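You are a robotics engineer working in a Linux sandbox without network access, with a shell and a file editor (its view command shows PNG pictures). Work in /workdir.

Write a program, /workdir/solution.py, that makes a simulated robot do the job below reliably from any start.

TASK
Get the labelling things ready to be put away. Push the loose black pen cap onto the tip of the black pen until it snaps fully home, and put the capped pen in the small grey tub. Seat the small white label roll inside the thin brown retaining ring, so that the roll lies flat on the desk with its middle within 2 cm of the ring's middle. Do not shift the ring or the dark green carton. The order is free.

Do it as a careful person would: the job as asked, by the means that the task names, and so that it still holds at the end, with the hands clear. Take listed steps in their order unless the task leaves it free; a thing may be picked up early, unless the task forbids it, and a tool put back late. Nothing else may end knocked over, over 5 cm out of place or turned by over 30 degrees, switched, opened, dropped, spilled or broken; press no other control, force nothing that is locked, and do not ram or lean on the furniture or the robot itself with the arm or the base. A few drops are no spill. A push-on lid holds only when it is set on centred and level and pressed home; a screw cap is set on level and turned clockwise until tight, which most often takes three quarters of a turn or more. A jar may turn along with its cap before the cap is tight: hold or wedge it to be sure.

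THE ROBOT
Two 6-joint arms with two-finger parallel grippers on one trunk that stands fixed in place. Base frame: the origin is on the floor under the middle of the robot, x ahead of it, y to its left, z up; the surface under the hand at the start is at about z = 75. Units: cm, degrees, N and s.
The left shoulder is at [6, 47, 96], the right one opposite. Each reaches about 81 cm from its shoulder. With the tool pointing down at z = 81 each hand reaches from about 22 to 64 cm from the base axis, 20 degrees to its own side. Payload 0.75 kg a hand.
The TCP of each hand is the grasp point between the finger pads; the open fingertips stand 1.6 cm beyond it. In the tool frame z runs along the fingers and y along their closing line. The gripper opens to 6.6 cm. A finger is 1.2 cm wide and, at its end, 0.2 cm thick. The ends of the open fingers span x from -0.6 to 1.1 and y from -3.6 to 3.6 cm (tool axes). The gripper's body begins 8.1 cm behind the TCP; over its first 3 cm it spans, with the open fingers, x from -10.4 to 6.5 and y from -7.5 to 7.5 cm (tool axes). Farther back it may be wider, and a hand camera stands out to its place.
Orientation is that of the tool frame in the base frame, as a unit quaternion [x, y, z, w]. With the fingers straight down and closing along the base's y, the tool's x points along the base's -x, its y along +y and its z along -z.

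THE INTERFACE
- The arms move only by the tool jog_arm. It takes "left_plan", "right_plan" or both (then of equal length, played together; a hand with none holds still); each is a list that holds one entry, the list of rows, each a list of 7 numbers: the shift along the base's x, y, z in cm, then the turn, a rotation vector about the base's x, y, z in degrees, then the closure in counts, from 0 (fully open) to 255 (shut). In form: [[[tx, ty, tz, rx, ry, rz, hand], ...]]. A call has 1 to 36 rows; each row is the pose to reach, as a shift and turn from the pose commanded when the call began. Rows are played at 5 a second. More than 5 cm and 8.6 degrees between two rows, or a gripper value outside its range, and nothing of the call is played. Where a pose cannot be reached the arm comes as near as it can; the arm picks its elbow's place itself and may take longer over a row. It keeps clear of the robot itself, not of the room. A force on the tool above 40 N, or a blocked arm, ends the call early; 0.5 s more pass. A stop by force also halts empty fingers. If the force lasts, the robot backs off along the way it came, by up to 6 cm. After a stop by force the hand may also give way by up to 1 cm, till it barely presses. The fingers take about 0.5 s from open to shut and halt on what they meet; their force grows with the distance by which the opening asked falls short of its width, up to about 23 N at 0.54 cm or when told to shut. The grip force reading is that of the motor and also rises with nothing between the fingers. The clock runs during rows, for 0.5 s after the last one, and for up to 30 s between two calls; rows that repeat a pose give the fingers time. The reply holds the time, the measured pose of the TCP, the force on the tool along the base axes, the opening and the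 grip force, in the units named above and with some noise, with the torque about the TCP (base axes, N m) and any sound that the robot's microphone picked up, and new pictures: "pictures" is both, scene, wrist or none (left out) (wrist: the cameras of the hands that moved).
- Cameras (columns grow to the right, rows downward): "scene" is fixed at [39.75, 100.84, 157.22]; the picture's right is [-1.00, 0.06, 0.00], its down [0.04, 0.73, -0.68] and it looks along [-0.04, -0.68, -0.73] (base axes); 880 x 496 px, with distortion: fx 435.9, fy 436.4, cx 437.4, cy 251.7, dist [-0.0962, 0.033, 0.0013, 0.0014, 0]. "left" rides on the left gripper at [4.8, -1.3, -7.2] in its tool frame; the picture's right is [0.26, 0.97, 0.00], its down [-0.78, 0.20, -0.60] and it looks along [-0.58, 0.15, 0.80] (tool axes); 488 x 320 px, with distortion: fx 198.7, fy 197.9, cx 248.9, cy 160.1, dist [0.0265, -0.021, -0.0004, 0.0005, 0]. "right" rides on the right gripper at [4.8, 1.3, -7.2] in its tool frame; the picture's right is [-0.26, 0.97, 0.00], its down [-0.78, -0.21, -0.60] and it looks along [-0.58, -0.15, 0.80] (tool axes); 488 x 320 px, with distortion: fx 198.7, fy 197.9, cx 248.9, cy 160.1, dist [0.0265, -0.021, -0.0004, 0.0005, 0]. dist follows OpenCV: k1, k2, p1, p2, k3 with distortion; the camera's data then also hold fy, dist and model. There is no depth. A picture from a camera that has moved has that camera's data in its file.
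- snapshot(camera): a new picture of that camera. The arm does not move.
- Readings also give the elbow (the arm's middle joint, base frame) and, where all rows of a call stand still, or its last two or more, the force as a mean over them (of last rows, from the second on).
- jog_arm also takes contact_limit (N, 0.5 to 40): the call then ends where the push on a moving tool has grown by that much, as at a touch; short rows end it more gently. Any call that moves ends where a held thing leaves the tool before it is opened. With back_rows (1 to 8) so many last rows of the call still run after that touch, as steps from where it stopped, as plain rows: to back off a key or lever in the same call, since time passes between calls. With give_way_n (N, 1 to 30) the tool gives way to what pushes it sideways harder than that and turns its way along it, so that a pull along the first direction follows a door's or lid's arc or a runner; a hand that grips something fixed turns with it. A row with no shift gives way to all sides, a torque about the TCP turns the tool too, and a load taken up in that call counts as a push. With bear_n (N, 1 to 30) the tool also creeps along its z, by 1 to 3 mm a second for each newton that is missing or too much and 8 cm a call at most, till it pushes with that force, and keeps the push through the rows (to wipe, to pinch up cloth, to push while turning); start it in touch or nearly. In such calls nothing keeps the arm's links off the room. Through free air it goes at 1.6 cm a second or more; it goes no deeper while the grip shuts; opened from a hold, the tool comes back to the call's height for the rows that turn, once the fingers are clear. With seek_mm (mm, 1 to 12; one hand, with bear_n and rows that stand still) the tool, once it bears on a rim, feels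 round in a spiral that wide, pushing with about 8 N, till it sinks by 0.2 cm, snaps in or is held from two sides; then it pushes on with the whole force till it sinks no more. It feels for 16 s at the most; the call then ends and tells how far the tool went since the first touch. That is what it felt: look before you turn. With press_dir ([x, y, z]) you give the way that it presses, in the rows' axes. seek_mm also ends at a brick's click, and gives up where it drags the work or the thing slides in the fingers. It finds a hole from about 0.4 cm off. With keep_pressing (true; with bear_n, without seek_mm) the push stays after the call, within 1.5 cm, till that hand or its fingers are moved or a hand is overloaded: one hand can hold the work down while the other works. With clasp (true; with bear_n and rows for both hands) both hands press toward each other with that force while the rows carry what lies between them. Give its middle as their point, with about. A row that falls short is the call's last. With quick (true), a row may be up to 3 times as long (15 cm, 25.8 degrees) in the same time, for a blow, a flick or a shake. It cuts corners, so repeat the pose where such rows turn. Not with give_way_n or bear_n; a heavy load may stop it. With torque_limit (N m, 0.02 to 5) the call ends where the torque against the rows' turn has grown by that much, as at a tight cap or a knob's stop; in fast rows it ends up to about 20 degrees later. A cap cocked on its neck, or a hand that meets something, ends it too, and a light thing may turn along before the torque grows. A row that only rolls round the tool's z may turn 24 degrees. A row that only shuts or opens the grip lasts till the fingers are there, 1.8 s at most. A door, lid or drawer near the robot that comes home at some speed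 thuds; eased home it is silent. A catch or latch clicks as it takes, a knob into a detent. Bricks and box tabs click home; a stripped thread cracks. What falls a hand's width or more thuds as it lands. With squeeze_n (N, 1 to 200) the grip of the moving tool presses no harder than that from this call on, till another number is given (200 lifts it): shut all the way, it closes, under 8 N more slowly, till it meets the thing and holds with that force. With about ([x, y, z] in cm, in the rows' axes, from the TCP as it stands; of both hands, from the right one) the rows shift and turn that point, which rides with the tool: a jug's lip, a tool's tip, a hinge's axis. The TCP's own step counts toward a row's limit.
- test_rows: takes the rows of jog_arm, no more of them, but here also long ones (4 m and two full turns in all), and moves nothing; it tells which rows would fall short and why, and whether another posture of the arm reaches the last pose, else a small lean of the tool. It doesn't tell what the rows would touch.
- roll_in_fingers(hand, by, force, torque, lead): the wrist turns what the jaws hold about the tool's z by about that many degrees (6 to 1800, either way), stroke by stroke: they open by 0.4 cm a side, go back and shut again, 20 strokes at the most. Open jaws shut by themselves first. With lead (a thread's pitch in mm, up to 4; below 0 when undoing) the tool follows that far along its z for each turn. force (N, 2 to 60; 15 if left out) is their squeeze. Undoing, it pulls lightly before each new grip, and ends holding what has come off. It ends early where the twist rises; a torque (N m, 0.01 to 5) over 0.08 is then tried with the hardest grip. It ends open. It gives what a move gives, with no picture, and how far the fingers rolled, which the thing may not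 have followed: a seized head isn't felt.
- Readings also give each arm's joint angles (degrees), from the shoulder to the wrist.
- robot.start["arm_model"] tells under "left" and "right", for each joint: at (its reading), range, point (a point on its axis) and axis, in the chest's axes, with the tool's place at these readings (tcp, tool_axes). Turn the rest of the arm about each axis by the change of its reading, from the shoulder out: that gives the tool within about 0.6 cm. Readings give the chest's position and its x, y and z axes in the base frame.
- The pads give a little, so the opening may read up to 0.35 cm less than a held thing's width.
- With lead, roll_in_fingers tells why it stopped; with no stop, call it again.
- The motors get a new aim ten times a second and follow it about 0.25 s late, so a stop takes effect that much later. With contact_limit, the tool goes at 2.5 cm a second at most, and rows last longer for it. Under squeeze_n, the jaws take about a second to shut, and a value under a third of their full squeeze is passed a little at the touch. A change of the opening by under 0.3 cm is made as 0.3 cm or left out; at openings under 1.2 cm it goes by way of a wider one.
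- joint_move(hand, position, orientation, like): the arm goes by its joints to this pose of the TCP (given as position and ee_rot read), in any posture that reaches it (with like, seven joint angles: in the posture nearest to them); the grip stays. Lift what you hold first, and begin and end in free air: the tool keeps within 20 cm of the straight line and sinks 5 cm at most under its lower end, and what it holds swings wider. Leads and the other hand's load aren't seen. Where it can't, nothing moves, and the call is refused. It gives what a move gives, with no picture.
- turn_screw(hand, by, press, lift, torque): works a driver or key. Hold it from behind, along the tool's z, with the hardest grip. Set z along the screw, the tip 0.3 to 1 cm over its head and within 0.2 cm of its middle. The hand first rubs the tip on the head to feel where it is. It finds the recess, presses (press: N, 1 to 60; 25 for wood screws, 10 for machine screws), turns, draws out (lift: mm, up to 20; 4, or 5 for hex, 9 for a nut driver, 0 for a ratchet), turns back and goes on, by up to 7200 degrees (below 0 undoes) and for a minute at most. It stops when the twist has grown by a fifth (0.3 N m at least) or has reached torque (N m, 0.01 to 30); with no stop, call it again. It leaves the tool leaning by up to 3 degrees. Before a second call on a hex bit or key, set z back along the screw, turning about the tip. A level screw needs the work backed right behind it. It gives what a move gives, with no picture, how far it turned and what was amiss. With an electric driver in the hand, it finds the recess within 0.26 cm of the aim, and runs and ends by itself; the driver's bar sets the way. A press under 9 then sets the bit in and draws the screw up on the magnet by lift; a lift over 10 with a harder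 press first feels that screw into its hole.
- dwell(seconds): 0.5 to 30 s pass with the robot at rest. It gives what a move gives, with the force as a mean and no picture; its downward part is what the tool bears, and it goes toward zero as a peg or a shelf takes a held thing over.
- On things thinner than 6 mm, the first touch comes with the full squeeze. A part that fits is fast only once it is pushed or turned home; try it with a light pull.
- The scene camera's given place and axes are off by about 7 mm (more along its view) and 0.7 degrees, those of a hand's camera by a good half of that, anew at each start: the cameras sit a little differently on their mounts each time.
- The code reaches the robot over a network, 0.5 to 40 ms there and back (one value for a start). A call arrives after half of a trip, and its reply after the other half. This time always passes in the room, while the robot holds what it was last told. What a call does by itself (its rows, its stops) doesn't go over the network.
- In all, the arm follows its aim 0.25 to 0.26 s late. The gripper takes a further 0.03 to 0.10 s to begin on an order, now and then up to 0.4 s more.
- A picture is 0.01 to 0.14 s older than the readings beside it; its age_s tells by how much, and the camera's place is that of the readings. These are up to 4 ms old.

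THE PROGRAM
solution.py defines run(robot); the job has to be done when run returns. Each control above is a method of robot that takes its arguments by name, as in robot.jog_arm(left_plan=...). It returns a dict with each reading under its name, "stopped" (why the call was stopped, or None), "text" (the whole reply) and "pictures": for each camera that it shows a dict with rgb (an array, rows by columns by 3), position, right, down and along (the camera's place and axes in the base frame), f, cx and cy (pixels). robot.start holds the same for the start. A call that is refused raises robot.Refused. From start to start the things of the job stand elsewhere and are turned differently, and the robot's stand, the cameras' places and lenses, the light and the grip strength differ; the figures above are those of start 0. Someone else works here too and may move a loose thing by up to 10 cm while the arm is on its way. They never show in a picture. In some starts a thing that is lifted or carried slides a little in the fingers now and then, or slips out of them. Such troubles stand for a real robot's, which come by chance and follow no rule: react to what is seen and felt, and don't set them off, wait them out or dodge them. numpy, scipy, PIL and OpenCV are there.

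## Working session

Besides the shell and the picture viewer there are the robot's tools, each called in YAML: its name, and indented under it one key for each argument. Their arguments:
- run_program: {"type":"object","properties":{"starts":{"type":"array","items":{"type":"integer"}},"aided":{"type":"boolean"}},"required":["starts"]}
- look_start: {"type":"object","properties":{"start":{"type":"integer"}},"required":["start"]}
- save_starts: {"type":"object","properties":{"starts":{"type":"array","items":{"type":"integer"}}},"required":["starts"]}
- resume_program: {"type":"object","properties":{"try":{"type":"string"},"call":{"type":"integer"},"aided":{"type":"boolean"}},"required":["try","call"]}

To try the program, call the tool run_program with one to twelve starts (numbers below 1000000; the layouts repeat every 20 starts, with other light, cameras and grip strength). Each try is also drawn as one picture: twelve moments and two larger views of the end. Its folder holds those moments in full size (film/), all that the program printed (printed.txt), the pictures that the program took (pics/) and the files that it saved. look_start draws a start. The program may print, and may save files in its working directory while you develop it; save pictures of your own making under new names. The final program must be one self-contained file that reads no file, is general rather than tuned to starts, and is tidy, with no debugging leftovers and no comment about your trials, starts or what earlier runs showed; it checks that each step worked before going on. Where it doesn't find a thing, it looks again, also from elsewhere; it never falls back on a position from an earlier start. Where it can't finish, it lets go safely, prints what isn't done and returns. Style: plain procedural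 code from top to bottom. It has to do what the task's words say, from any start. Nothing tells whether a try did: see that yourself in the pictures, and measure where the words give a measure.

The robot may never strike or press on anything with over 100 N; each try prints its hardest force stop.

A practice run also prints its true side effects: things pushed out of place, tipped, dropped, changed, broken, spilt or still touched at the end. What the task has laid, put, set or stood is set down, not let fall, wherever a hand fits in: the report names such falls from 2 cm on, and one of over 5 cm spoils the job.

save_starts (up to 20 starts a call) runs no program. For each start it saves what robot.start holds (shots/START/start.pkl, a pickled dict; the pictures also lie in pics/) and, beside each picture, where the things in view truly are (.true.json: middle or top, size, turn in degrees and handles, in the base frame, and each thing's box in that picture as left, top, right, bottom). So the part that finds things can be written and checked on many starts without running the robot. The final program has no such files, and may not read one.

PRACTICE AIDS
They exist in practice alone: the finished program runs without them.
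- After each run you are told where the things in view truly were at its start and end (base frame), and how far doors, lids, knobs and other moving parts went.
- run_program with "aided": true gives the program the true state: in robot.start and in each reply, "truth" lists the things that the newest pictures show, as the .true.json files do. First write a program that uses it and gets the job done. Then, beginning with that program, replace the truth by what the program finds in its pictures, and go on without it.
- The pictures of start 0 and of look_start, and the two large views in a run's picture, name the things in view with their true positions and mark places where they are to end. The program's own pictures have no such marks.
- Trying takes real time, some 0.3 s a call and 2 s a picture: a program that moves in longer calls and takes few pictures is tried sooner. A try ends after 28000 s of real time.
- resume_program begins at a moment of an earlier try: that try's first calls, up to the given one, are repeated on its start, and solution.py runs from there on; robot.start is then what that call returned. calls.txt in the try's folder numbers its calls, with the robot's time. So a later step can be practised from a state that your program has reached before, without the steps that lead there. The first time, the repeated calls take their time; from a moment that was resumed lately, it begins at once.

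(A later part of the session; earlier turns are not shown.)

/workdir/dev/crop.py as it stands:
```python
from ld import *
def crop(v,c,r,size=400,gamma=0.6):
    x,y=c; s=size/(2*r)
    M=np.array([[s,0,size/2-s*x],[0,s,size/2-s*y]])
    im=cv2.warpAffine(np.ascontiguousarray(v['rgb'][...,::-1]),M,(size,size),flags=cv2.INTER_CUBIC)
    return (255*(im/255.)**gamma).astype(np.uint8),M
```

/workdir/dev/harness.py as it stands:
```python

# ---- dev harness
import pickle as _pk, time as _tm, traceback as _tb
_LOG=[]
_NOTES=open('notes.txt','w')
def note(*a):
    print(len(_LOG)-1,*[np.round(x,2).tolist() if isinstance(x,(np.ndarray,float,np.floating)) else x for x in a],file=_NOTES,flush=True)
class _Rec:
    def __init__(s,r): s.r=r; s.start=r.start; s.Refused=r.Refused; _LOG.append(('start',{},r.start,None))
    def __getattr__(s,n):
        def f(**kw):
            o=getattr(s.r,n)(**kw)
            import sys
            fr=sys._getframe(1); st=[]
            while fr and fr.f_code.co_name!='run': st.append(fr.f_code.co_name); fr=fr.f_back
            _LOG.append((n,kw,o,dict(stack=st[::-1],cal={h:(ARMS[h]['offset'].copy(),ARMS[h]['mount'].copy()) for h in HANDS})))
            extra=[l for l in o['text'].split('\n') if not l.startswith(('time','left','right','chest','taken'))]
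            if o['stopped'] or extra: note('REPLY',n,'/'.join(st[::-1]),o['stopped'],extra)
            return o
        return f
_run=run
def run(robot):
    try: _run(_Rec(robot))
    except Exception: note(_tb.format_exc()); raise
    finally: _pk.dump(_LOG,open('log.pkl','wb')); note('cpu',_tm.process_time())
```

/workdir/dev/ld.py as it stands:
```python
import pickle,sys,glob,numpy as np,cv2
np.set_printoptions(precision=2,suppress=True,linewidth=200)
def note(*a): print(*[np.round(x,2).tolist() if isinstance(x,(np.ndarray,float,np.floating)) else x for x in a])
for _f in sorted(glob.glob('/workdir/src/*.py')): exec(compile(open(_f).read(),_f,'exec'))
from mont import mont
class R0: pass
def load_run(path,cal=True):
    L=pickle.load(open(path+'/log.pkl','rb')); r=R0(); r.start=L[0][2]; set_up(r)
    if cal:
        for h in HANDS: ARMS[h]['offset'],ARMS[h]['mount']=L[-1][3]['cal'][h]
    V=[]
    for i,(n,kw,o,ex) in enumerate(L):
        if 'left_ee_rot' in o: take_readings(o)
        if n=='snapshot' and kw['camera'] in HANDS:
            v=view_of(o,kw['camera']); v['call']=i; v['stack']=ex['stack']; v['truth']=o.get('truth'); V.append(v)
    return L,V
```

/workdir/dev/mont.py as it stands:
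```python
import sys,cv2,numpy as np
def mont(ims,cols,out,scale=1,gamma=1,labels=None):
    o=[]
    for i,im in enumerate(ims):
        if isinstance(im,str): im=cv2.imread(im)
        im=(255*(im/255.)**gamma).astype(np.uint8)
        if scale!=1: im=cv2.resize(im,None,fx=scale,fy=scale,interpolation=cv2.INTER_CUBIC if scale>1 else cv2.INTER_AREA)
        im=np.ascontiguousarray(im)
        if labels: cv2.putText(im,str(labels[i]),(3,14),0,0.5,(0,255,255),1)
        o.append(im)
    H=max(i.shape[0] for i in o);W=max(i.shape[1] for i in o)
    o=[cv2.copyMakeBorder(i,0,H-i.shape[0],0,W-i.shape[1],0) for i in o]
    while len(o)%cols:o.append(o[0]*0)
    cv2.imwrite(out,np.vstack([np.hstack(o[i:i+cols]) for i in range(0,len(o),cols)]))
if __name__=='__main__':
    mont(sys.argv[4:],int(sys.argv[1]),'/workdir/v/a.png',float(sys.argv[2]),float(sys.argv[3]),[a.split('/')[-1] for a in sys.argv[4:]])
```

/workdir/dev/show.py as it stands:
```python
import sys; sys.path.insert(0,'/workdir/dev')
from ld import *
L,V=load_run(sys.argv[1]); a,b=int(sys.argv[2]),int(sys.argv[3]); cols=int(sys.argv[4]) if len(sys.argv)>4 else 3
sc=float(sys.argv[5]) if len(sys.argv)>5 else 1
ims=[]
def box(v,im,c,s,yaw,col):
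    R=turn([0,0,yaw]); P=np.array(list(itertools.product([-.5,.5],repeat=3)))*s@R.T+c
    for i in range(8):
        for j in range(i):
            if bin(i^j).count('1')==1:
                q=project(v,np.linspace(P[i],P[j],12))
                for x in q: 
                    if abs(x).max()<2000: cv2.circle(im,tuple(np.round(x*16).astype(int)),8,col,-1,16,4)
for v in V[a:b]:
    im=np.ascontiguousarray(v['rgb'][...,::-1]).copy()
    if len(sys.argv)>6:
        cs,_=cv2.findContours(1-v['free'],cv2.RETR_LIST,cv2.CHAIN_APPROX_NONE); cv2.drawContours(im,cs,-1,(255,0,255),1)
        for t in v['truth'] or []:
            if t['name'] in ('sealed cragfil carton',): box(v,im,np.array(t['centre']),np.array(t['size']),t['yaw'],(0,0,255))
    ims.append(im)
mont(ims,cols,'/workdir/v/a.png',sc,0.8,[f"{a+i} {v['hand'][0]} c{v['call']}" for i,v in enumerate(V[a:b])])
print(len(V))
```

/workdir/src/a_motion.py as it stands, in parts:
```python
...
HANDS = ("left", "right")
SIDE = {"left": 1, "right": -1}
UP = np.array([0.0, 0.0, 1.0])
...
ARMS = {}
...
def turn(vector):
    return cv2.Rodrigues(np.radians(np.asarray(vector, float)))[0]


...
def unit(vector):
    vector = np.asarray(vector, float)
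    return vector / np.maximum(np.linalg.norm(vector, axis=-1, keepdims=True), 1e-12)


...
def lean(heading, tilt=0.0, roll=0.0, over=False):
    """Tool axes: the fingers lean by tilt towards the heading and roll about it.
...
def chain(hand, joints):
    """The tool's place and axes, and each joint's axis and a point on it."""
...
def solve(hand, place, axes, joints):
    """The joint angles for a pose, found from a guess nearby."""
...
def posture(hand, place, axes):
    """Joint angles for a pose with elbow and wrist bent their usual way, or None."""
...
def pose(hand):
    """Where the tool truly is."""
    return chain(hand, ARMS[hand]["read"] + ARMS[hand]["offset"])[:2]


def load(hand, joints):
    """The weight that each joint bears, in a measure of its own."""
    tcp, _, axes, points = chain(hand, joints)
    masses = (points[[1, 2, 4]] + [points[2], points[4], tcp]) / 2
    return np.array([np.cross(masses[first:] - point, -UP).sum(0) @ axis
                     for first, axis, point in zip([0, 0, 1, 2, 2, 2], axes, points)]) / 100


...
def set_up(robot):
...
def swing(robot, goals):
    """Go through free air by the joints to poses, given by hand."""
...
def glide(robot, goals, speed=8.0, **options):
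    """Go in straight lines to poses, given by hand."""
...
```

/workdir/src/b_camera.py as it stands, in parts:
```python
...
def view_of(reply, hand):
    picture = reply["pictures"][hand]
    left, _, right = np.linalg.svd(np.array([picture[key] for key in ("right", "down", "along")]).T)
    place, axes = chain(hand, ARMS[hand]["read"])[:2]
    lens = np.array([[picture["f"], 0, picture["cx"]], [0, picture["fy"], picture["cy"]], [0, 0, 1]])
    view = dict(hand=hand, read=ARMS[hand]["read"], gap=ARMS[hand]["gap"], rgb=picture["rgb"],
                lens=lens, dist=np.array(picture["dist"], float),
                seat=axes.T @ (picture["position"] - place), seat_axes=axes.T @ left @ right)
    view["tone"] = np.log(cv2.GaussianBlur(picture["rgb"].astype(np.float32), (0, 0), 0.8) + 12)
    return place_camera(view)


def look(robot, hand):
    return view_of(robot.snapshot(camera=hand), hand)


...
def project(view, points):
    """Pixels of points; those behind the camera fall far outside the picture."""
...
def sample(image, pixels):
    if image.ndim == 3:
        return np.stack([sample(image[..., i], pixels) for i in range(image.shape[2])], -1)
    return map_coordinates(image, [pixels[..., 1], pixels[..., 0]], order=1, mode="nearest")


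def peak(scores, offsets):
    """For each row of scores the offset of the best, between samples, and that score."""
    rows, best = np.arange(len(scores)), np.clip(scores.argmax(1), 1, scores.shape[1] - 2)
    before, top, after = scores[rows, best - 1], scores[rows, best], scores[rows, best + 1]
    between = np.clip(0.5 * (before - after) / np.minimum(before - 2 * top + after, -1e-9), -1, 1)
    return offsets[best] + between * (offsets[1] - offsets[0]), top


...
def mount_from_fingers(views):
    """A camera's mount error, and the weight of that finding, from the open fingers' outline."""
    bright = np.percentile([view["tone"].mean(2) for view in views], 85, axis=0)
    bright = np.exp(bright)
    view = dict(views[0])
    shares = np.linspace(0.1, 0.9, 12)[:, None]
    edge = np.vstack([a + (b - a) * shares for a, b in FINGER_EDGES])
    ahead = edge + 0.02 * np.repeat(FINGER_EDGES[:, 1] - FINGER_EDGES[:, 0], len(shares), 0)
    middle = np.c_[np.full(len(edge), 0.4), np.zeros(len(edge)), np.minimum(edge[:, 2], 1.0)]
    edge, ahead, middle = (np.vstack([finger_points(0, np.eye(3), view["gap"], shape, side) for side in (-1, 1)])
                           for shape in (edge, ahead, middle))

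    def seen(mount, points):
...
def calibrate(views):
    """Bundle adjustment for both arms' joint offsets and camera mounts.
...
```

View /workdir/v/a.png

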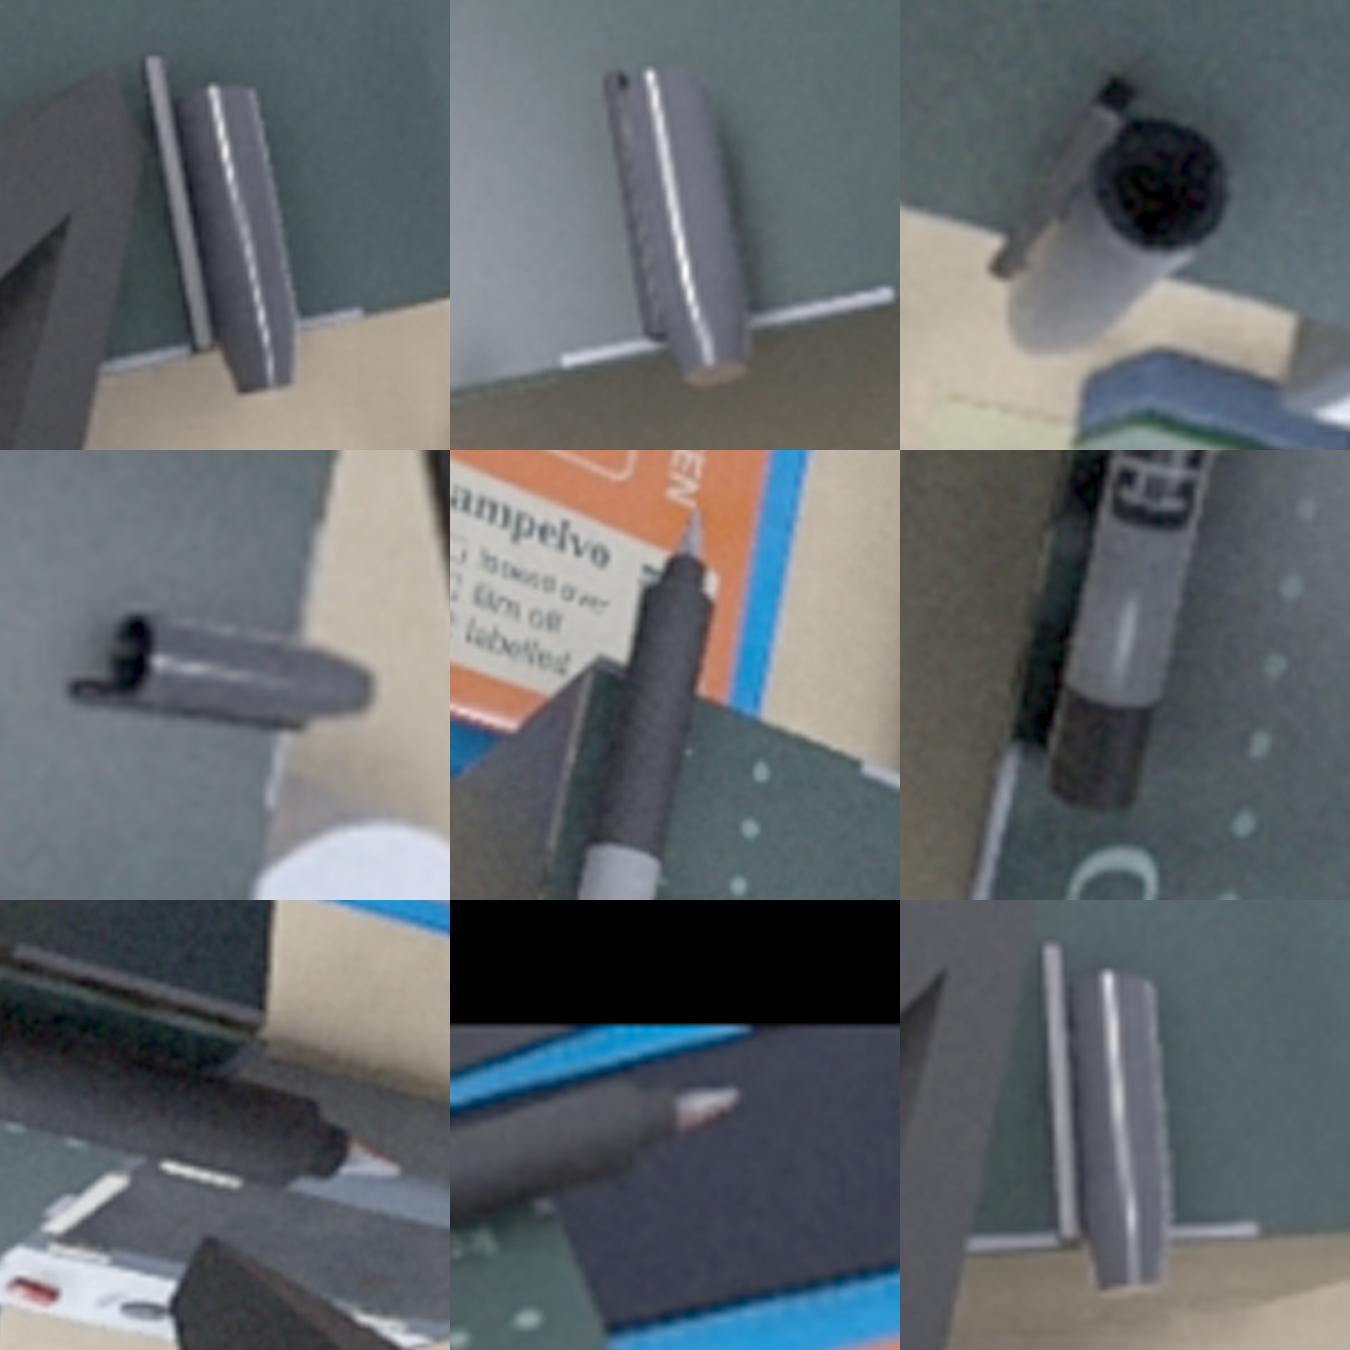

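```bash
cd /workdir; python - <<'E'
s=open('src/b_camera.py').read()
s=s.replace('''    view["tone"] = np.log(cv2.GaussianBlur(picture["rgb"].astype(np.float32), (0, 0), 0.8) + 12)
''','''    view["soft"] = cv2.GaussianBlur(picture["rgb"].astype(np.float32), (0, 0), 0.6)
''')
s=s.replace('''    bright = np.percentile([view["tone"].mean(2) for view in views], 85, axis=0)
    bright = np.exp(bright)
''','''    bright = np.percentile([view["soft"].mean(2) for view in views], 85, axis=0)
''')
s=s.replace('''    place, axes = chain(hand, ARMS[hand]["read"])[:2]
    lens =''','''    place, axes = chain(hand, ARMS[hand]["read"])[:2]
    lens =''')
open('src/b_camera.py','w').write(s)
E
cat > src/c_shapes.py <<'E'

# -------------------------------------------------------------------- shapes
# Each gives the edges that an eye sees, as points and tangents in the thing's own frame.

# Radius along x, which points to the pen's tip and to the cap's mouth.
PEN_PROFILE = np.array([[-6.4, 0.47], [1.9, 0.47], [5.1, 0.45], [5.3, 0.28], [5.8, 0.18]])
PEN_RINGS = [(-6.4, 0.47, -1), (-5.2, 0.47, 0), (1.9, 0.47, 0), (5.8, 0.18, 0)]
CAP_PROFILE = np.array([[-1.9, 0.33], [-0.9, 0.5], [1.9, 0.5]])
CAP_RINGS = [(-1.9, 0.33, -1), (1.9, 0.5, 1)]
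CLIP = np.array([[-1.2, 0.68, 0.0], [2.3, 0.68, 0.0]])
CLIP_RADIUS = 0.1
CARTON = np.array([16.5, 10.0, 10.3])
TUB = np.array([13.0, 10.0, 6.0])
ROLL_RADIUS, CORE_RADIUS, ROLL_HEIGHT = 4.0, 1.25, 3.6
RING_RADIUS = 4.75
AXIS = np.array([1.0, 0.0, 0.0])


def joined(parts):
    return tuple(np.vstack(column) for column in zip(*parts))


def circle(radius, count):
    angles = np.linspace(0, 2 * np.pi, count, endpoint=False)
    outward = np.c_[np.cos(angles), np.sin(angles), np.zeros(count)]
    return outward * radius, np.cross(UP, outward)


def lathe_edges(profile, rings, eye):
    along = np.arange(profile[0, 0] + 0.1, profile[-1, 0], 0.2)
    radius = np.interp(along, *profile.T)
    slope = np.gradient(radius, along)[:, None]
    across = unit(np.cross(AXIS, eye))
    parts = [(np.outer(along, AXIS) + side * np.outer(radius, across), AXIS + side * slope * across)
             for side in (-1, 1)]
    for at, radius, face in rings:
        points, tangents = (np.roll(part, 1, axis=1) for part in circle(radius, int(36 * radius)))
        shown = (points @ unit(eye * [0, 1, 1]) > 0.3 * radius) | (face * unit(eye - at * AXIS)[0] > 0.25)
        parts.append((points[shown] + at * AXIS, tangents[shown]))
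    return joined(parts)


def pen_edges(eye):
    return lathe_edges(PEN_PROFILE, PEN_RINGS, eye)


def cap_edges(eye):
    """The cap's body and its clip, less what each hides of the other."""
    body, body_tangents = lathe_edges(CAP_PROFILE, CAP_RINGS, eye)
    across = unit(np.cross(AXIS, eye))
    line = np.linspace(*CLIP, 18)
    clip = np.vstack([line - CLIP_RADIUS * across, line + CLIP_RADIUS * across])
    sight = unit(eye - clip)
    nearest = clip - sight * ((clip * sight)[:, 1:].sum(1) / (sight[:, 1:] ** 2).sum(1))[:, None]
    clip = clip[np.linalg.norm(nearest[:, 1:], axis=1) > np.interp(nearest[:, 0], *CAP_PROFILE.T, 0, 0) + 0.08]
    shown = (np.abs((body - CLIP[0]) @ across) > 2 * CLIP_RADIUS) | (body[:, 0] < CLIP[0, 0])
    return joined([(body[shown], body_tangents[shown]), (clip, np.tile(AXIS, (len(clip), 1)))])


def carton_edges(eye):
    """The outline of the box, and the edges of its top; the origin is the top's middle."""
    parts, middle = [], -UP * CARTON / 2
    for length, first, second in ((0, 1, 2), (1, 0, 2), (2, 0, 1)):
        for signs in itertools.product((-1, 1), repeat=2):
            corner = np.zeros(3)
            corner[[first, second]] = signs * CARTON[[first, second]] / 2
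            facing = (eye - middle - corner)[[first, second]] * signs > 0
            if facing.sum() == 1:
                steps = np.arange(0.6, CARTON[length] - 0.4, 0.6) - CARTON[length] / 2
                tangents = np.tile(np.eye(3)[length], (len(steps), 1))
                parts.append((middle + corner + tangents * steps[:, None], tangents))
    return joined(parts)


def tub_edges(eye):
    """The rim, with its rounded corners; the origin is the rim's middle."""
    corners, tangents = circle(1.3, 16)
    half = TUB[:2] / 2 - 1.3
    corners[:, :2] += np.sign(np.round(corners[:, :2], 6)) * half
    parts = [(corners, tangents)]
    for length, side in itertools.product((0, 1), (-1, 1)):
        steps = np.linspace(-half[length], half[length], int(4 * half[length]))
        tangents = np.tile(np.eye(3)[length], (len(steps), 1))
        parts.append((tangents * steps[:, None] + np.eye(3)[1 - length] * side * TUB / 2, tangents))
    return joined(parts)


def roll_edges(eye):
    """The top's outer and inner edge, and the near side of the foot; the origin is the top's middle."""
    rim, tangents = circle(ROLL_RADIUS, 48)
    near = (rim * (eye - rim)).sum(1) > ROLL_RADIUS * 2
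    return joined([(rim, tangents), circle(CORE_RADIUS, 20), (rim[near] - UP * ROLL_HEIGHT, tangents[near])])


def ring_edges(eye):
    return circle(RING_RADIUS, 72)


# ------------------------------------------------------------------- fitting

def edge_scores(view, pixels, normals, offsets, thin):
    """How much of an edge, or of a thin dark line, lies at each offset across a contour."""
    wide = np.r_[offsets[0] - [2.0, 1.5, 1.0, 0.5], offsets, offsets[-1] + [0.5, 1.0, 1.5, 2.0]]
    across = pixels[:, None] + normals[:, None] * wide[:, None]
    along = (normals[:, ::-1] * [1, -1])[:, None]
    profile = np.mean([sample(view["soft"], across + step * along) for step in (-1.5, 0, 1.5)], axis=0)
    if thin:
        change = np.maximum((np.minimum(profile[:, 8:], profile[:, :-8]) - profile[:, 4:-4]).mean(2), 0) * 3
    else:
        change = np.linalg.norm(profile[:, 5:-3] - profile[:, 3:-5], axis=2)
    change /= np.sqrt(profile.mean((1, 2)) + 30)[:, None]
    return change / (change + 0.8) * (sample(view["free"], across[:, 4:-4]) > 0)


def contour(view, edges, place, axes):
    """A thing's edges in a view: pixels, normals, and how each moves along its normal with the pose."""
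    points, tangents = edges((view["eye"] - place) @ axes)
    points, tangents = points @ axes.T, tangents @ axes.T
    pixels = project(view, place + points)
    shown = sample(view["free"], pixels) > 0
    points, tangents, pixels = points[shown], tangents[shown], pixels[shown]
    normals = unit(project(view, place + points + 0.01 * tangents) - pixels)[:, ::-1] * [1, -1]
    slopes = np.stack([((project(view, place + points + 0.01 * axis) - pixels) * normals).sum(1) * 100
                       for axis in np.eye(3)], 1)
    return pixels, normals, np.c_[slopes @ axes, np.radians(np.cross(points, slopes)) @ axes]


def fit_edges(views, edges, place, axes, spread, search=True):
    """Fit a shape to the edges in some views, from a pose that is known to within spread.

    The spread is three shifts and three turns in the thing's own axes. Gives the pose, the
    mean strength of the edges found, and how many points of them the views show.
    """
    spread, thin = np.array(spread, float) + 1e-4, edges is ring_edges
    state, chance = np.zeros(6 + 2 * len(views)), np.random.default_rng(0)
    prior = np.diag(np.r_[spread, np.full(2 * len(views), 0.7)] ** -2)
    for span in ([16] if search else []) + [3, 2, 1.5, 1.5, 1.5]:
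        offsets, rows, scores = np.arange(-span - 0.5, span + 0.6, 0.5), [], []
        for k, view in enumerate(views):
            pixels, normals, slopes = contour(view, edges, place + axes @ state[:3], axes @ turn(state[3:6]))
            scores.append(edge_scores(view, pixels + state[6 + 2 * k:8 + 2 * k], normals, offsets, thin))
            rows.append(np.c_[slopes, np.kron(np.eye(len(views))[k], normals)])
        rows, scores = np.vstack(rows), np.vstack(scores)
        if len(rows) < 12:
            return place, axes, 0.0, 0
        if span > 3:
            scores = cv2.GaussianBlur(scores, (7, 1), 1.5)
            for scale in (1.0, 0.5, 0.25):
                tries = state[:6] + chance.normal(size=(1500, 6)) * spread * scale
                tries[0] = state[:6]
                at = np.clip(np.round((tries @ rows[:, :6].T - offsets[0]) * 2), 0, len(offsets) - 1).astype(int)
                worth = scores[np.arange(len(scores)), at].mean(1) - 0.004 * ((tries / spread) ** 2).sum(1)
                state[:6] = tries[worth.argmax()]
            continue
        found, strength = peak(scores * np.exp(-0.15 * (offsets / span) ** 2), offsets)
        change = np.zeros(len(state))
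        for _ in range(4):
            weights = 2 * strength ** 2 / (1 + ((found - rows @ change) / (0.3 * span)) ** 2)
            change = np.linalg.solve((rows.T * weights) @ rows + prior, (rows.T * weights) @ found - prior @ state)
        state += change
    support = np.mean(strength * (np.abs(found - rows @ change) < 0.9))
    return place + axes @ state[:3], axes @ turn(state[3:6]), support, len(rows)
E
cat >> dev/crop.py <<'E'
def draw(v,edges,place,axes,size=400,r=None,gamma=0.6):
    px,_,_=contour(v,edges,place,axes)
    if len(px)==0: return np.zeros((size,size,3),np.uint8)
    c=(px.max(0)+px.min(0))/2; r=r or max(25,(px.max(0)-px.min(0)).max()*0.6)
    im,M=crop(v,c,r,size,gamma)
    for q in px@M[:,:2].T+M[:,2]: cv2.circle(im,tuple(np.round(q*16).astype(int)),18,(0,0,255),-1,16,4)
    return im
def unwrap(v,place,axes,x0,x1,hw=1.2,s=100,gamma=0.6):
    a=axes[:,0]; u=unit(np.cross(a,v['eye']-place))
    X,Y=np.meshgrid(np.arange(x0,x1,1/s),np.arange(-hw,hw,1/s))
    p=project(v,place+X[...,None]*a+Y[...,None]*u).astype(np.float32)
    im=cv2.remap(np.ascontiguousarray(v['rgb'][...,::-1]),p[...,0],p[...,1],cv2.INTER_CUBIC)
    im=(255*(im/255.)**gamma).astype(np.uint8)
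    for x in np.arange(np.ceil(x0*2)/2,x1,0.5):
        for y in (-1,-0.5,0,0.5,1): cv2.circle(im,(int(round((x-x0)*s)),int(round((y+hw)*s))),2 if x%1==0 else 1,(0,255,255) if x else (0,0,255),-1)
    return im
E
python - <<'E'
import sys,time; sys.path.insert(0,'/workdir/dev')
from crop import *
L,V=load_run('runs/007_start8')
W=[V[i] for i in (13,14,15,16,17,18,19)]
p,R=np.array([52.6,4.2,85.8]),np.eye(3)
t=time.time()
for k in range(2):
    p,R,s,n=fit_edges(W,pen_edges,p,R,[.5,.4,.4,0,1.5,1.5]); print(p,R[:,0],s,n,time.time()-t)
ims=[]
for v in W[1:3]+W[4:]+[V[22]]:
    q,Q,s,n=fit_edges([v],pen_edges,p,R,[.1,.1,.1,0,.5,.5],v['hand']=='right')
    ims.append(unwrap(v,q,Q,-7,7,1.1))
mont(ims,1,'v/a.png')
E
```

```text
[52.62  3.77 86.19] [ 1.   -0.01 -0.01] 0.5740003663322333 1003 0.19166159629821777
[52.41  3.73 86.17] [ 1.   -0.01 -0.  ] 0.5642697300390734 1003 0.3488903045654297
```

View /workdir/v/a.png

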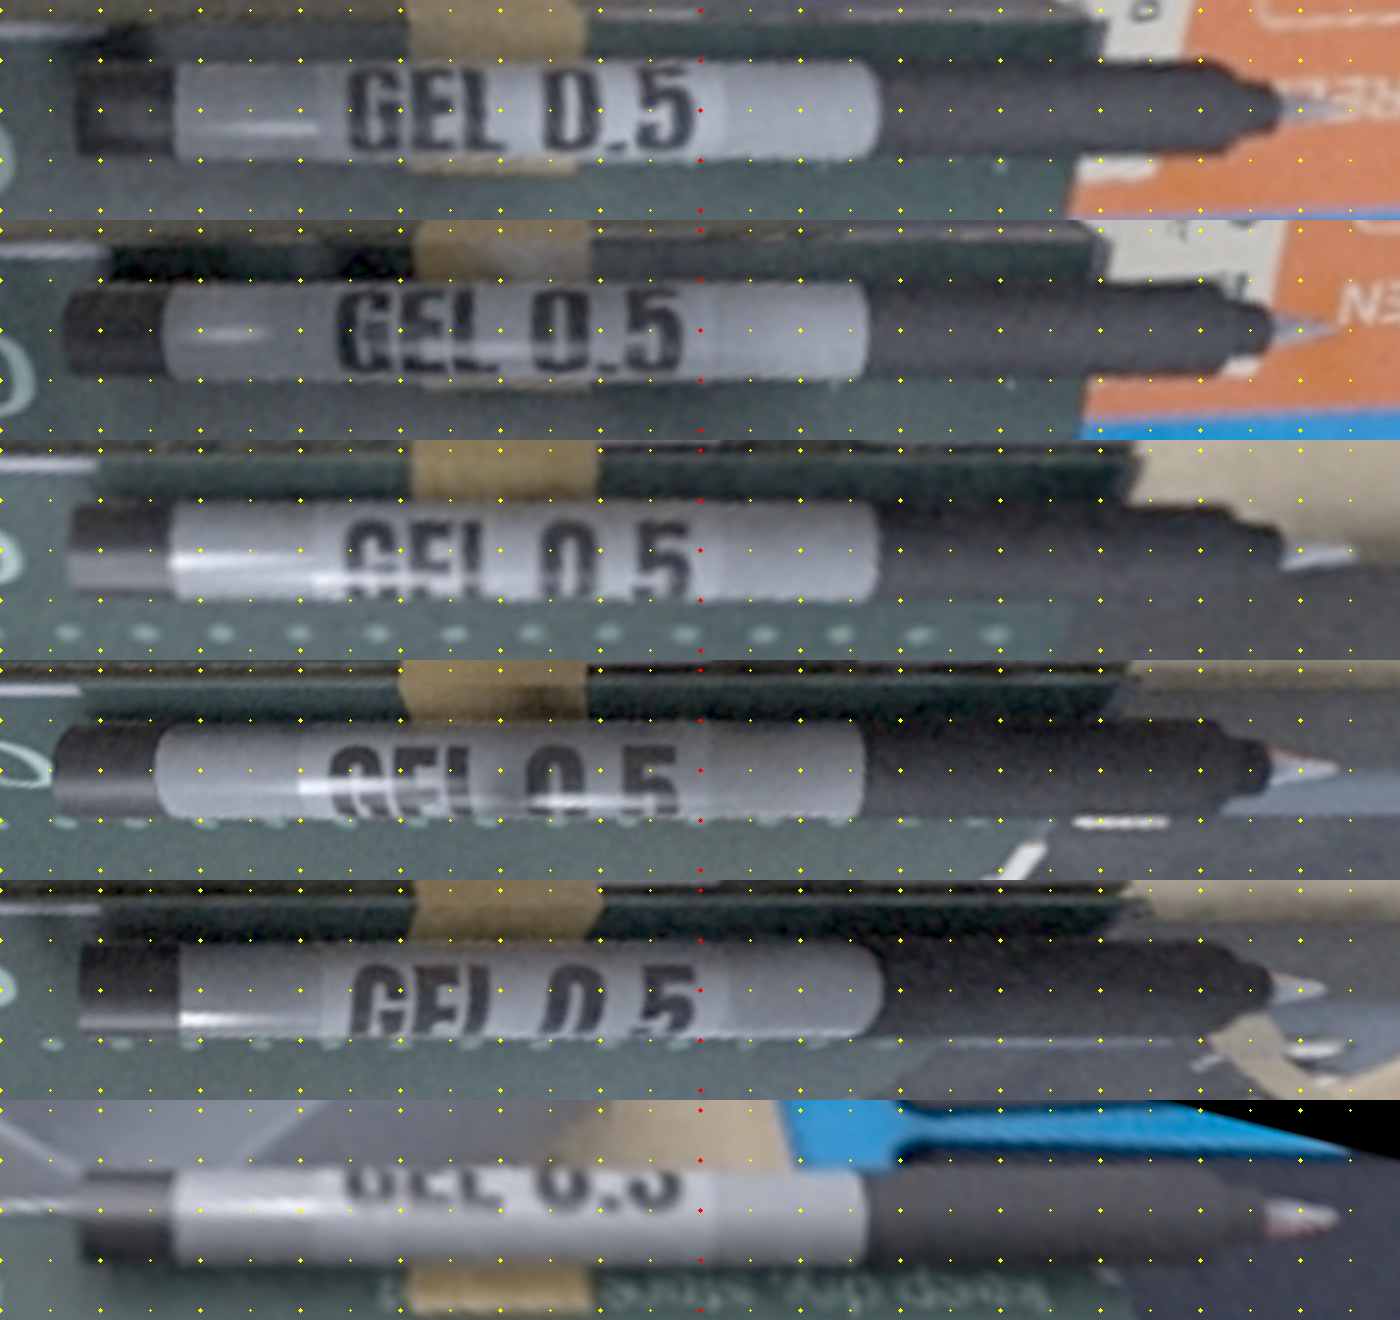

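```bash
cd /workdir; python - <<'E'
s=open('src/c_shapes.py').read()
s=s.replace('''[[-6.4, 0.47], [1.9, 0.47], [5.1, 0.45], [5.3, 0.28], [5.8, 0.18]]''','''[[-6.4, 0.48], [1.6, 0.48], [5.05, 0.46], [5.25, 0.3], [5.7, 0.19]]''')
s=s.replace('''[(-6.4, 0.47, -1), (-5.2, 0.47, 0), (1.9, 0.47, 0), (5.8, 0.18, 0)]''','''[(-6.4, 0.48, -1), (-5.4, 0.48, 0), (1.6, 0.48, 0), (5.7, 0.19, 0)]''')
open('src/c_shapes.py','w').write(s)
E
python - <<'E'
import sys,time; sys.path.insert(0,'/workdir/dev')
from crop import *
L,V=load_run('runs/007_start8')
W=[V[i] for i in (22,23,24)]
res=[]
for roll in range(-90,91,30):
    p,R=np.array([48.3,-3.9,86.]),turn([0,0,90])@turn([roll,0,0])
    for k in range(2): p,R,s,n=fit_edges(W,cap_edges,p,R,[.4,.4,.4,10,2,3]); 
    print(roll,p,R[:,0],R[:,1],s,n); res.append((s,p,R))
s,p,R=max(res,key=lambda r:r[0])
ims=[]
for v in W+[V[25],V[13],V[20]]:
    q,Q,s,n=fit_edges([v],cap_edges,p,R,[.2,.2,.1,0,.5,.5],v not in W) if 0 else fit_edges([v],cap_edges,p,R,[.2,.2,.1,0,.5,.5],v['call'] in (109,33,78))
    ims.append(unwrap(v,q,Q,-3,3,1.2,120)); ims.append(draw(v,cap_edges,q,Q,288))
mont([np.hstack([ims[i],ims[i+1]]) for i in range(0,12,2)],1,'v/a.png')
E
```

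```text
-90 [48.53 -3.84 85.2 ] [ 0.01  1.   -0.  ] [ 0.18 -0.   -0.98] 0.5047559986224077 159
-60 [47.74 -3.53 85.93] [-0.    1.   -0.03] [-0.51 -0.03 -0.86] 0.5347655749338851 121
-30 [48.62 -3.83 85.05] [-0.01  1.    0.03] [-0.73  0.01 -0.69] 0.4411488302650008 138
0 [48.31 -3.93 85.69] [ 0.01  1.   -0.03] [-0.99  0.01 -0.16] 0.563231136677204 176
30 [47.71 -3.95 85.67] [ 0.01  1.   -0.03] [-0.76  0.02  0.65] 0.43364480026219154 156
60 [47.78 -4.01 86.76] [0. 1. 0.] [-0.49  0.    0.87] 0.5155964059682906 143
90 [48.52 -3.9  85.18] [ 0.    1.   -0.03] [-0.32  0.03  0.95] 0.47715556434263295 175
```

View /workdir/v/a.png

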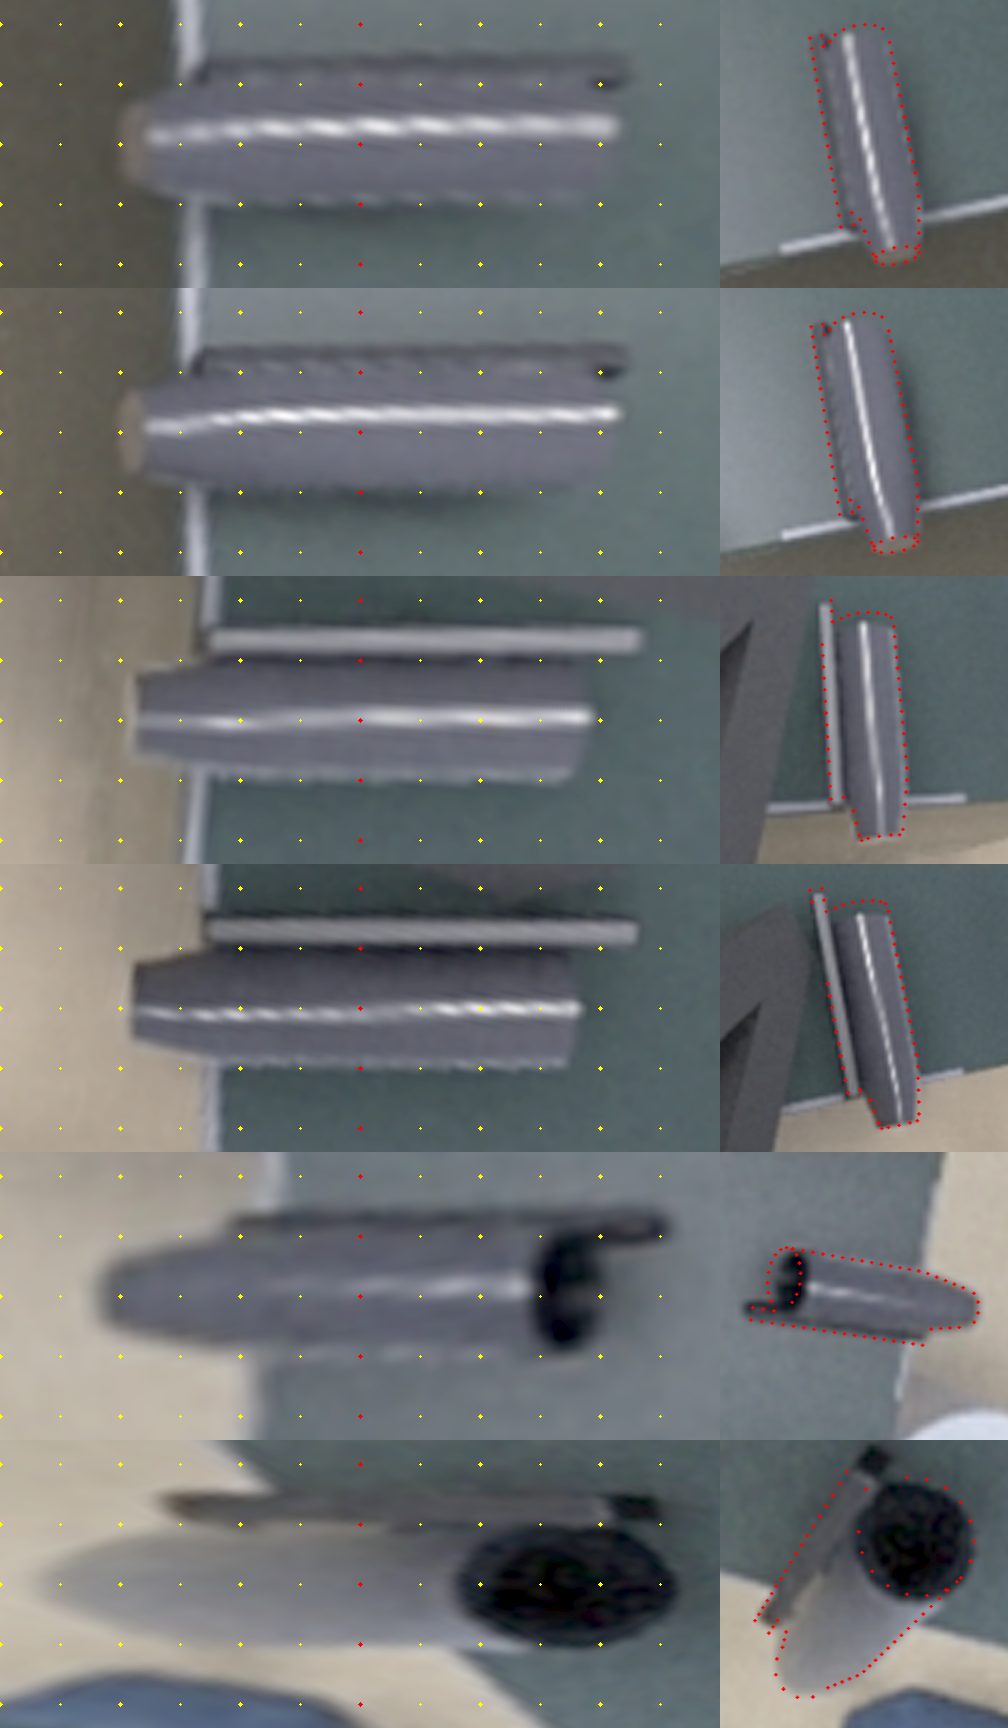

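```bash
cd /workdir; python - <<'E'
s=open('src/c_shapes.py').read()
s=s.replace('''[[-1.9, 0.33], [-0.9, 0.5], [1.9, 0.5]]''','''[[-1.8, 0.33], [-1.0, 0.49], [1.8, 0.5]]''')
s=s.replace('''[(-1.9, 0.33, -1), (1.9, 0.5, 1)]''','''[(-1.8, 0.33, -1), (1.8, 0.5, 1)]''')
s=s.replace('''[[-1.2, 0.68, 0.0], [2.3, 0.68, 0.0]]''','''[[-1.15, 0.68, 0.0], [2.3, 0.68, 0.0]]''')
open('src/c_shapes.py','w').write(s)
E
python dev/show.py runs/007_start8 27 33 3 1 1
```

```text
33
```

View /workdir/v/a.png

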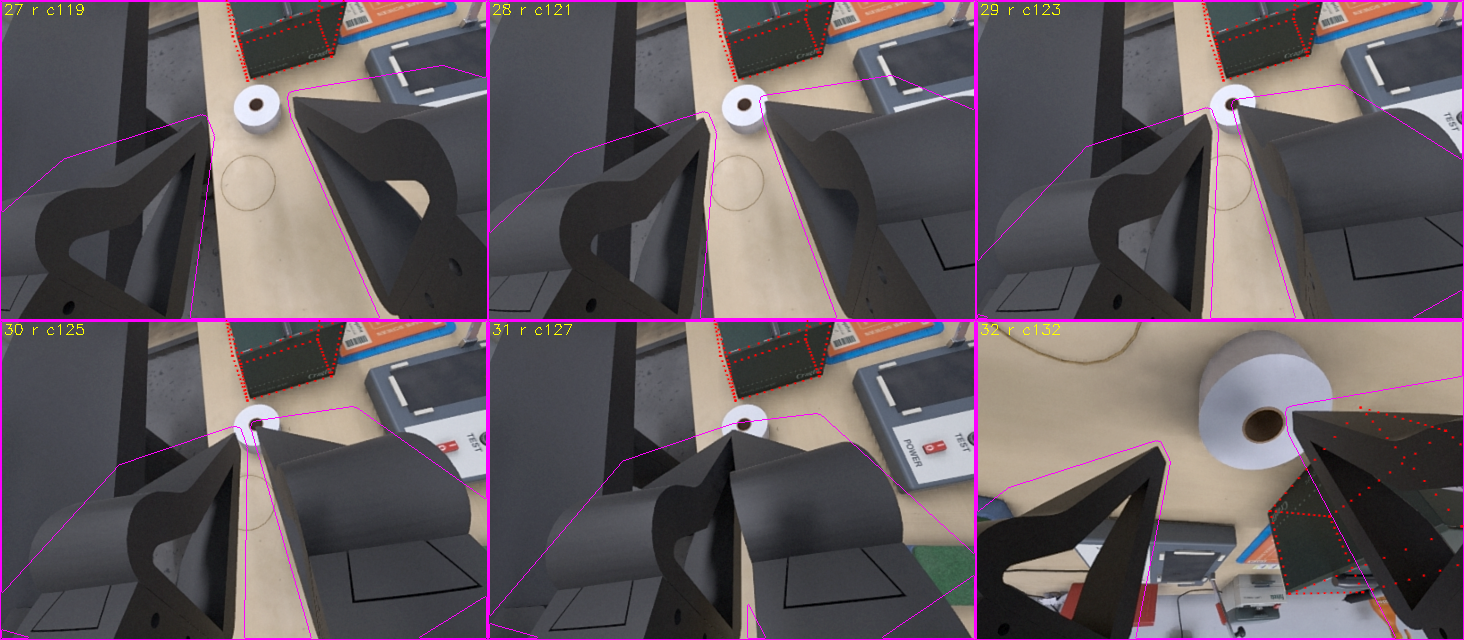

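```bash
cd /workdir; cat > dev/t2.py <<'E'

SURVEY=[((36,28,108),(0,0,0,False)),((46,33,102),(-45,5,10,False)),((32,20,101),(-5,25,25,False)),((42,16,103),(35,8,-10,False)),
 ((43,31,103),(-90,40,0,True)),((46,24,98),(-90,55,55,True)),((46,16,99),(-90,45,0,True)),((49,15,101),(0,40,-15,True))]
def mirrored(hand,place,how):
    s=SIDE[hand]; return np.array(place)*[1.,s,1],lean(how[0]*s,how[1],how[2]*s,how[3])
def run(robot):
    set_up(robot)
    views=[]
    for place,how in SURVEY:
        swing(robot,{h:mirrored(h,place,how) for h in HANDS})
        views+=[look(robot,h) for h in HANDS]
    for h in HANDS:
        ARMS[h]['fingers']=mount_from_fingers([v for v in views if v['hand']==h]); note(h,ARMS[h]['fingers'][0])
    note(calibrate(views))
    for h in HANDS: note(h,ARMS[h]['offset'],ARMS[h]['mount'])
    T={x['name']:np.array(x['centre']) for l in _LOG for x in l[2].get('truth') or [] if 'centre' in x}
    pen,cap=T['gel pen'],T['pen cap']
    def go(h,p,R,sw=False):
        (swing if sw else glide)(robot,{h:(p,R)}); look(robot,h)
    swing(robot,{'right':(np.array([42,-30,100.]),lean(90,55,0,True))})
    go('left',pen+[-3,3.5,7],lean(0,45,-25,True))
    go('left',pen+[-3,-1,7],lean(0,45,-20,True))
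    go('left',pen+[-1,0.5,3],lean(0,45,-20,True))
    glide(robot,{'left':(np.array([46,25,100.]),lean(0,45,-20,True))})
    go('right',cap+[-3,-3,7],lean(90,50,-15,True))
    go('right',cap+[3,-3,7],lean(90,50,10,True))
    go('right',cap+[0,-2,3],lean(90,55,0,True))
E
cat src/a_motion.py src/b_camera.py dev/t2.py dev/harness.py > solution.py
python - <<'E'
import sys; sys.path.insert(0,'/workdir/dev')
from ld import *
L,V=load_run('runs/007_start8',False)
exec(open('dev/t2.py').read())
for p,how in SURVEY: print([posture(h,*mirrored(h,p,how)) for h in HANDS])
import json
for s in range(20):
    r=pickle.load(open(f'shots/{s}/start.pkl','rb')); T={}
    for f in glob.glob(f'shots/{s}/pics/*.true.json'):
        d=json.load(open(f)); d=d['things'] if isinstance(d,dict) else d
        for t in d: T[t['name']]=t.get('centre',t.get('middle'))
    print(s,[T.get(k,[0,0,0])[:2] for k in('sealed cragfil carton','desk waste tub','small label roll','brown rubber band')],[int(r['pictures'][h]['rgb'].mean()) for h in HANDS])
E
```

```text
[array([32.37, -0.7 , 87.06,  0.03, 93.68, 32.33]), array([32.31, -0.73, 87.1 ,  0.03, 93.67, 32.27])]
[array([ 22.75,   7.05,  89.54,  -7.57,  75.1 , -21.3 ]), array([ 22.7 ,   7.03,  89.58,  -7.56,  75.08, -21.36])]
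[array([ 63.46,   5.78,  99.36, -34.3 ,  83.55,  59.44]), array([ 63.44,   5.71,  99.45, -34.3 ,  83.52,  59.43])]
[array([43.17, 15.11, 76.67, -5.9 , 76.89, 79.6 ]), array([43.13, 15.04, 76.76, -5.89, 76.86, 79.56])]
[array([ 4.91,  3.98, 99.94, 41.3 , 76.26, 84.57]), array([ 4.84,  3.97, 99.96, 41.3 , 76.29, 84.51])]
[array([ 12.28,   6.76, 126.37, 105.4 ,  46.65, -12.04]), array([ 12.19,   6.76, 126.4 , 105.34,  46.71, -12.05])]
[array([22.9 , 18.11, 90.44, 48.24, 60.94, 92.28]), array([22.84, 18.07, 90.51, 48.25, 60.95, 92.22])]
[array([  42.92,   12.56,   93.32,  -28.25,   38.26, -114.87]), array([  42.89,   12.5 ,   93.42,  -28.24,   38.2 , -114.9 ])]
0 [[48.0, 0.0], [41.5, 23.1], [40.9, -28.9], [48.1, -12.3]] [79, 90]
1 [[48.0, 0.0], [43.7, 25.6], [52.3, -22.0], [36.2, -26.2]] [116, 106]
2 [[48.0, 0.0], [45.6, 15.8], [52.2, -23.3], [39.5, -30.1]] [90, 90]
3 [[48.0, 0.0], [35.9, 25.4], [52.7, -17.0], [35.5, -36.4]] [78, 81]
4 [[48.0, 0.0], [34.9, 22.5], [50.4, -14.9], [44.4, -30.4]] [75, 94]
5 [[48.0, 0.0], [40.2, 20.3], [48.3, -15.9], [36.4, -14.5]] [93, 87]
6 [[48.0, 0.0], [48.3, 18.4], [51.5, -17.8], [37.3, -27.2]] [88, 91]
7 [[48.0, 0.0], [38.8, 30.8], [43.0, -36.1], [45.8, -16.9]] [97, 97]
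8 [[48.0, 0.0], [45.8, 17.4], [40.4, -13.5], [36.2, -25.7]] [81, 81]
9 [[48.0, 0.0], [35.9, 14.5], [49.7, -20.4], [37.8, -33.0]] [98, 91]
10 [[53.0, -5.0], [46.5, 18.0], [58.0, -28.2], [42.1, -39.5]] [78, 100]
11 [[53.0, 0.0], [46.2, 17.3], [56.0, -11.4], [50.5, -31.9]] [96, 104]
12 [[53.0, -5.0], [46.6, 8.9], [57.9, -31.4], [40.7, -26.7]] [93, 111]
13 [[48.0, 0.0], [41.2, 29.4], [39.4, -17.7], [45.5, -36.0]] [90, 86]
14 [[48.0, 0.0], [36.0, 16.8], [38.0, -20.8], [38.4, -33.5]] [81, 96]
15 [[48.0, -5.0], [42.0, 9.3], [50.0, -28.0], [34.1, -29.0]] [92, 85]
16 [[53.0, 0.0], [43.1, 15.9], [51.5, -19.7], [40.0, -34.8]] [78, 93]
17 [[53.0, 0.0], [45.8, 34.6], [53.6, -17.4], [39.4, -29.1]] [88, 84]
18 [[53.0, 5.0], [43.2, 36.5], [55.6, -28.5], [40.0, -14.4]] [105, 81]
19 [[53.0, 5.0], [46.0, 36.9], [55.2, -20.6], [43.8, -24.4]] [102, 98]
```

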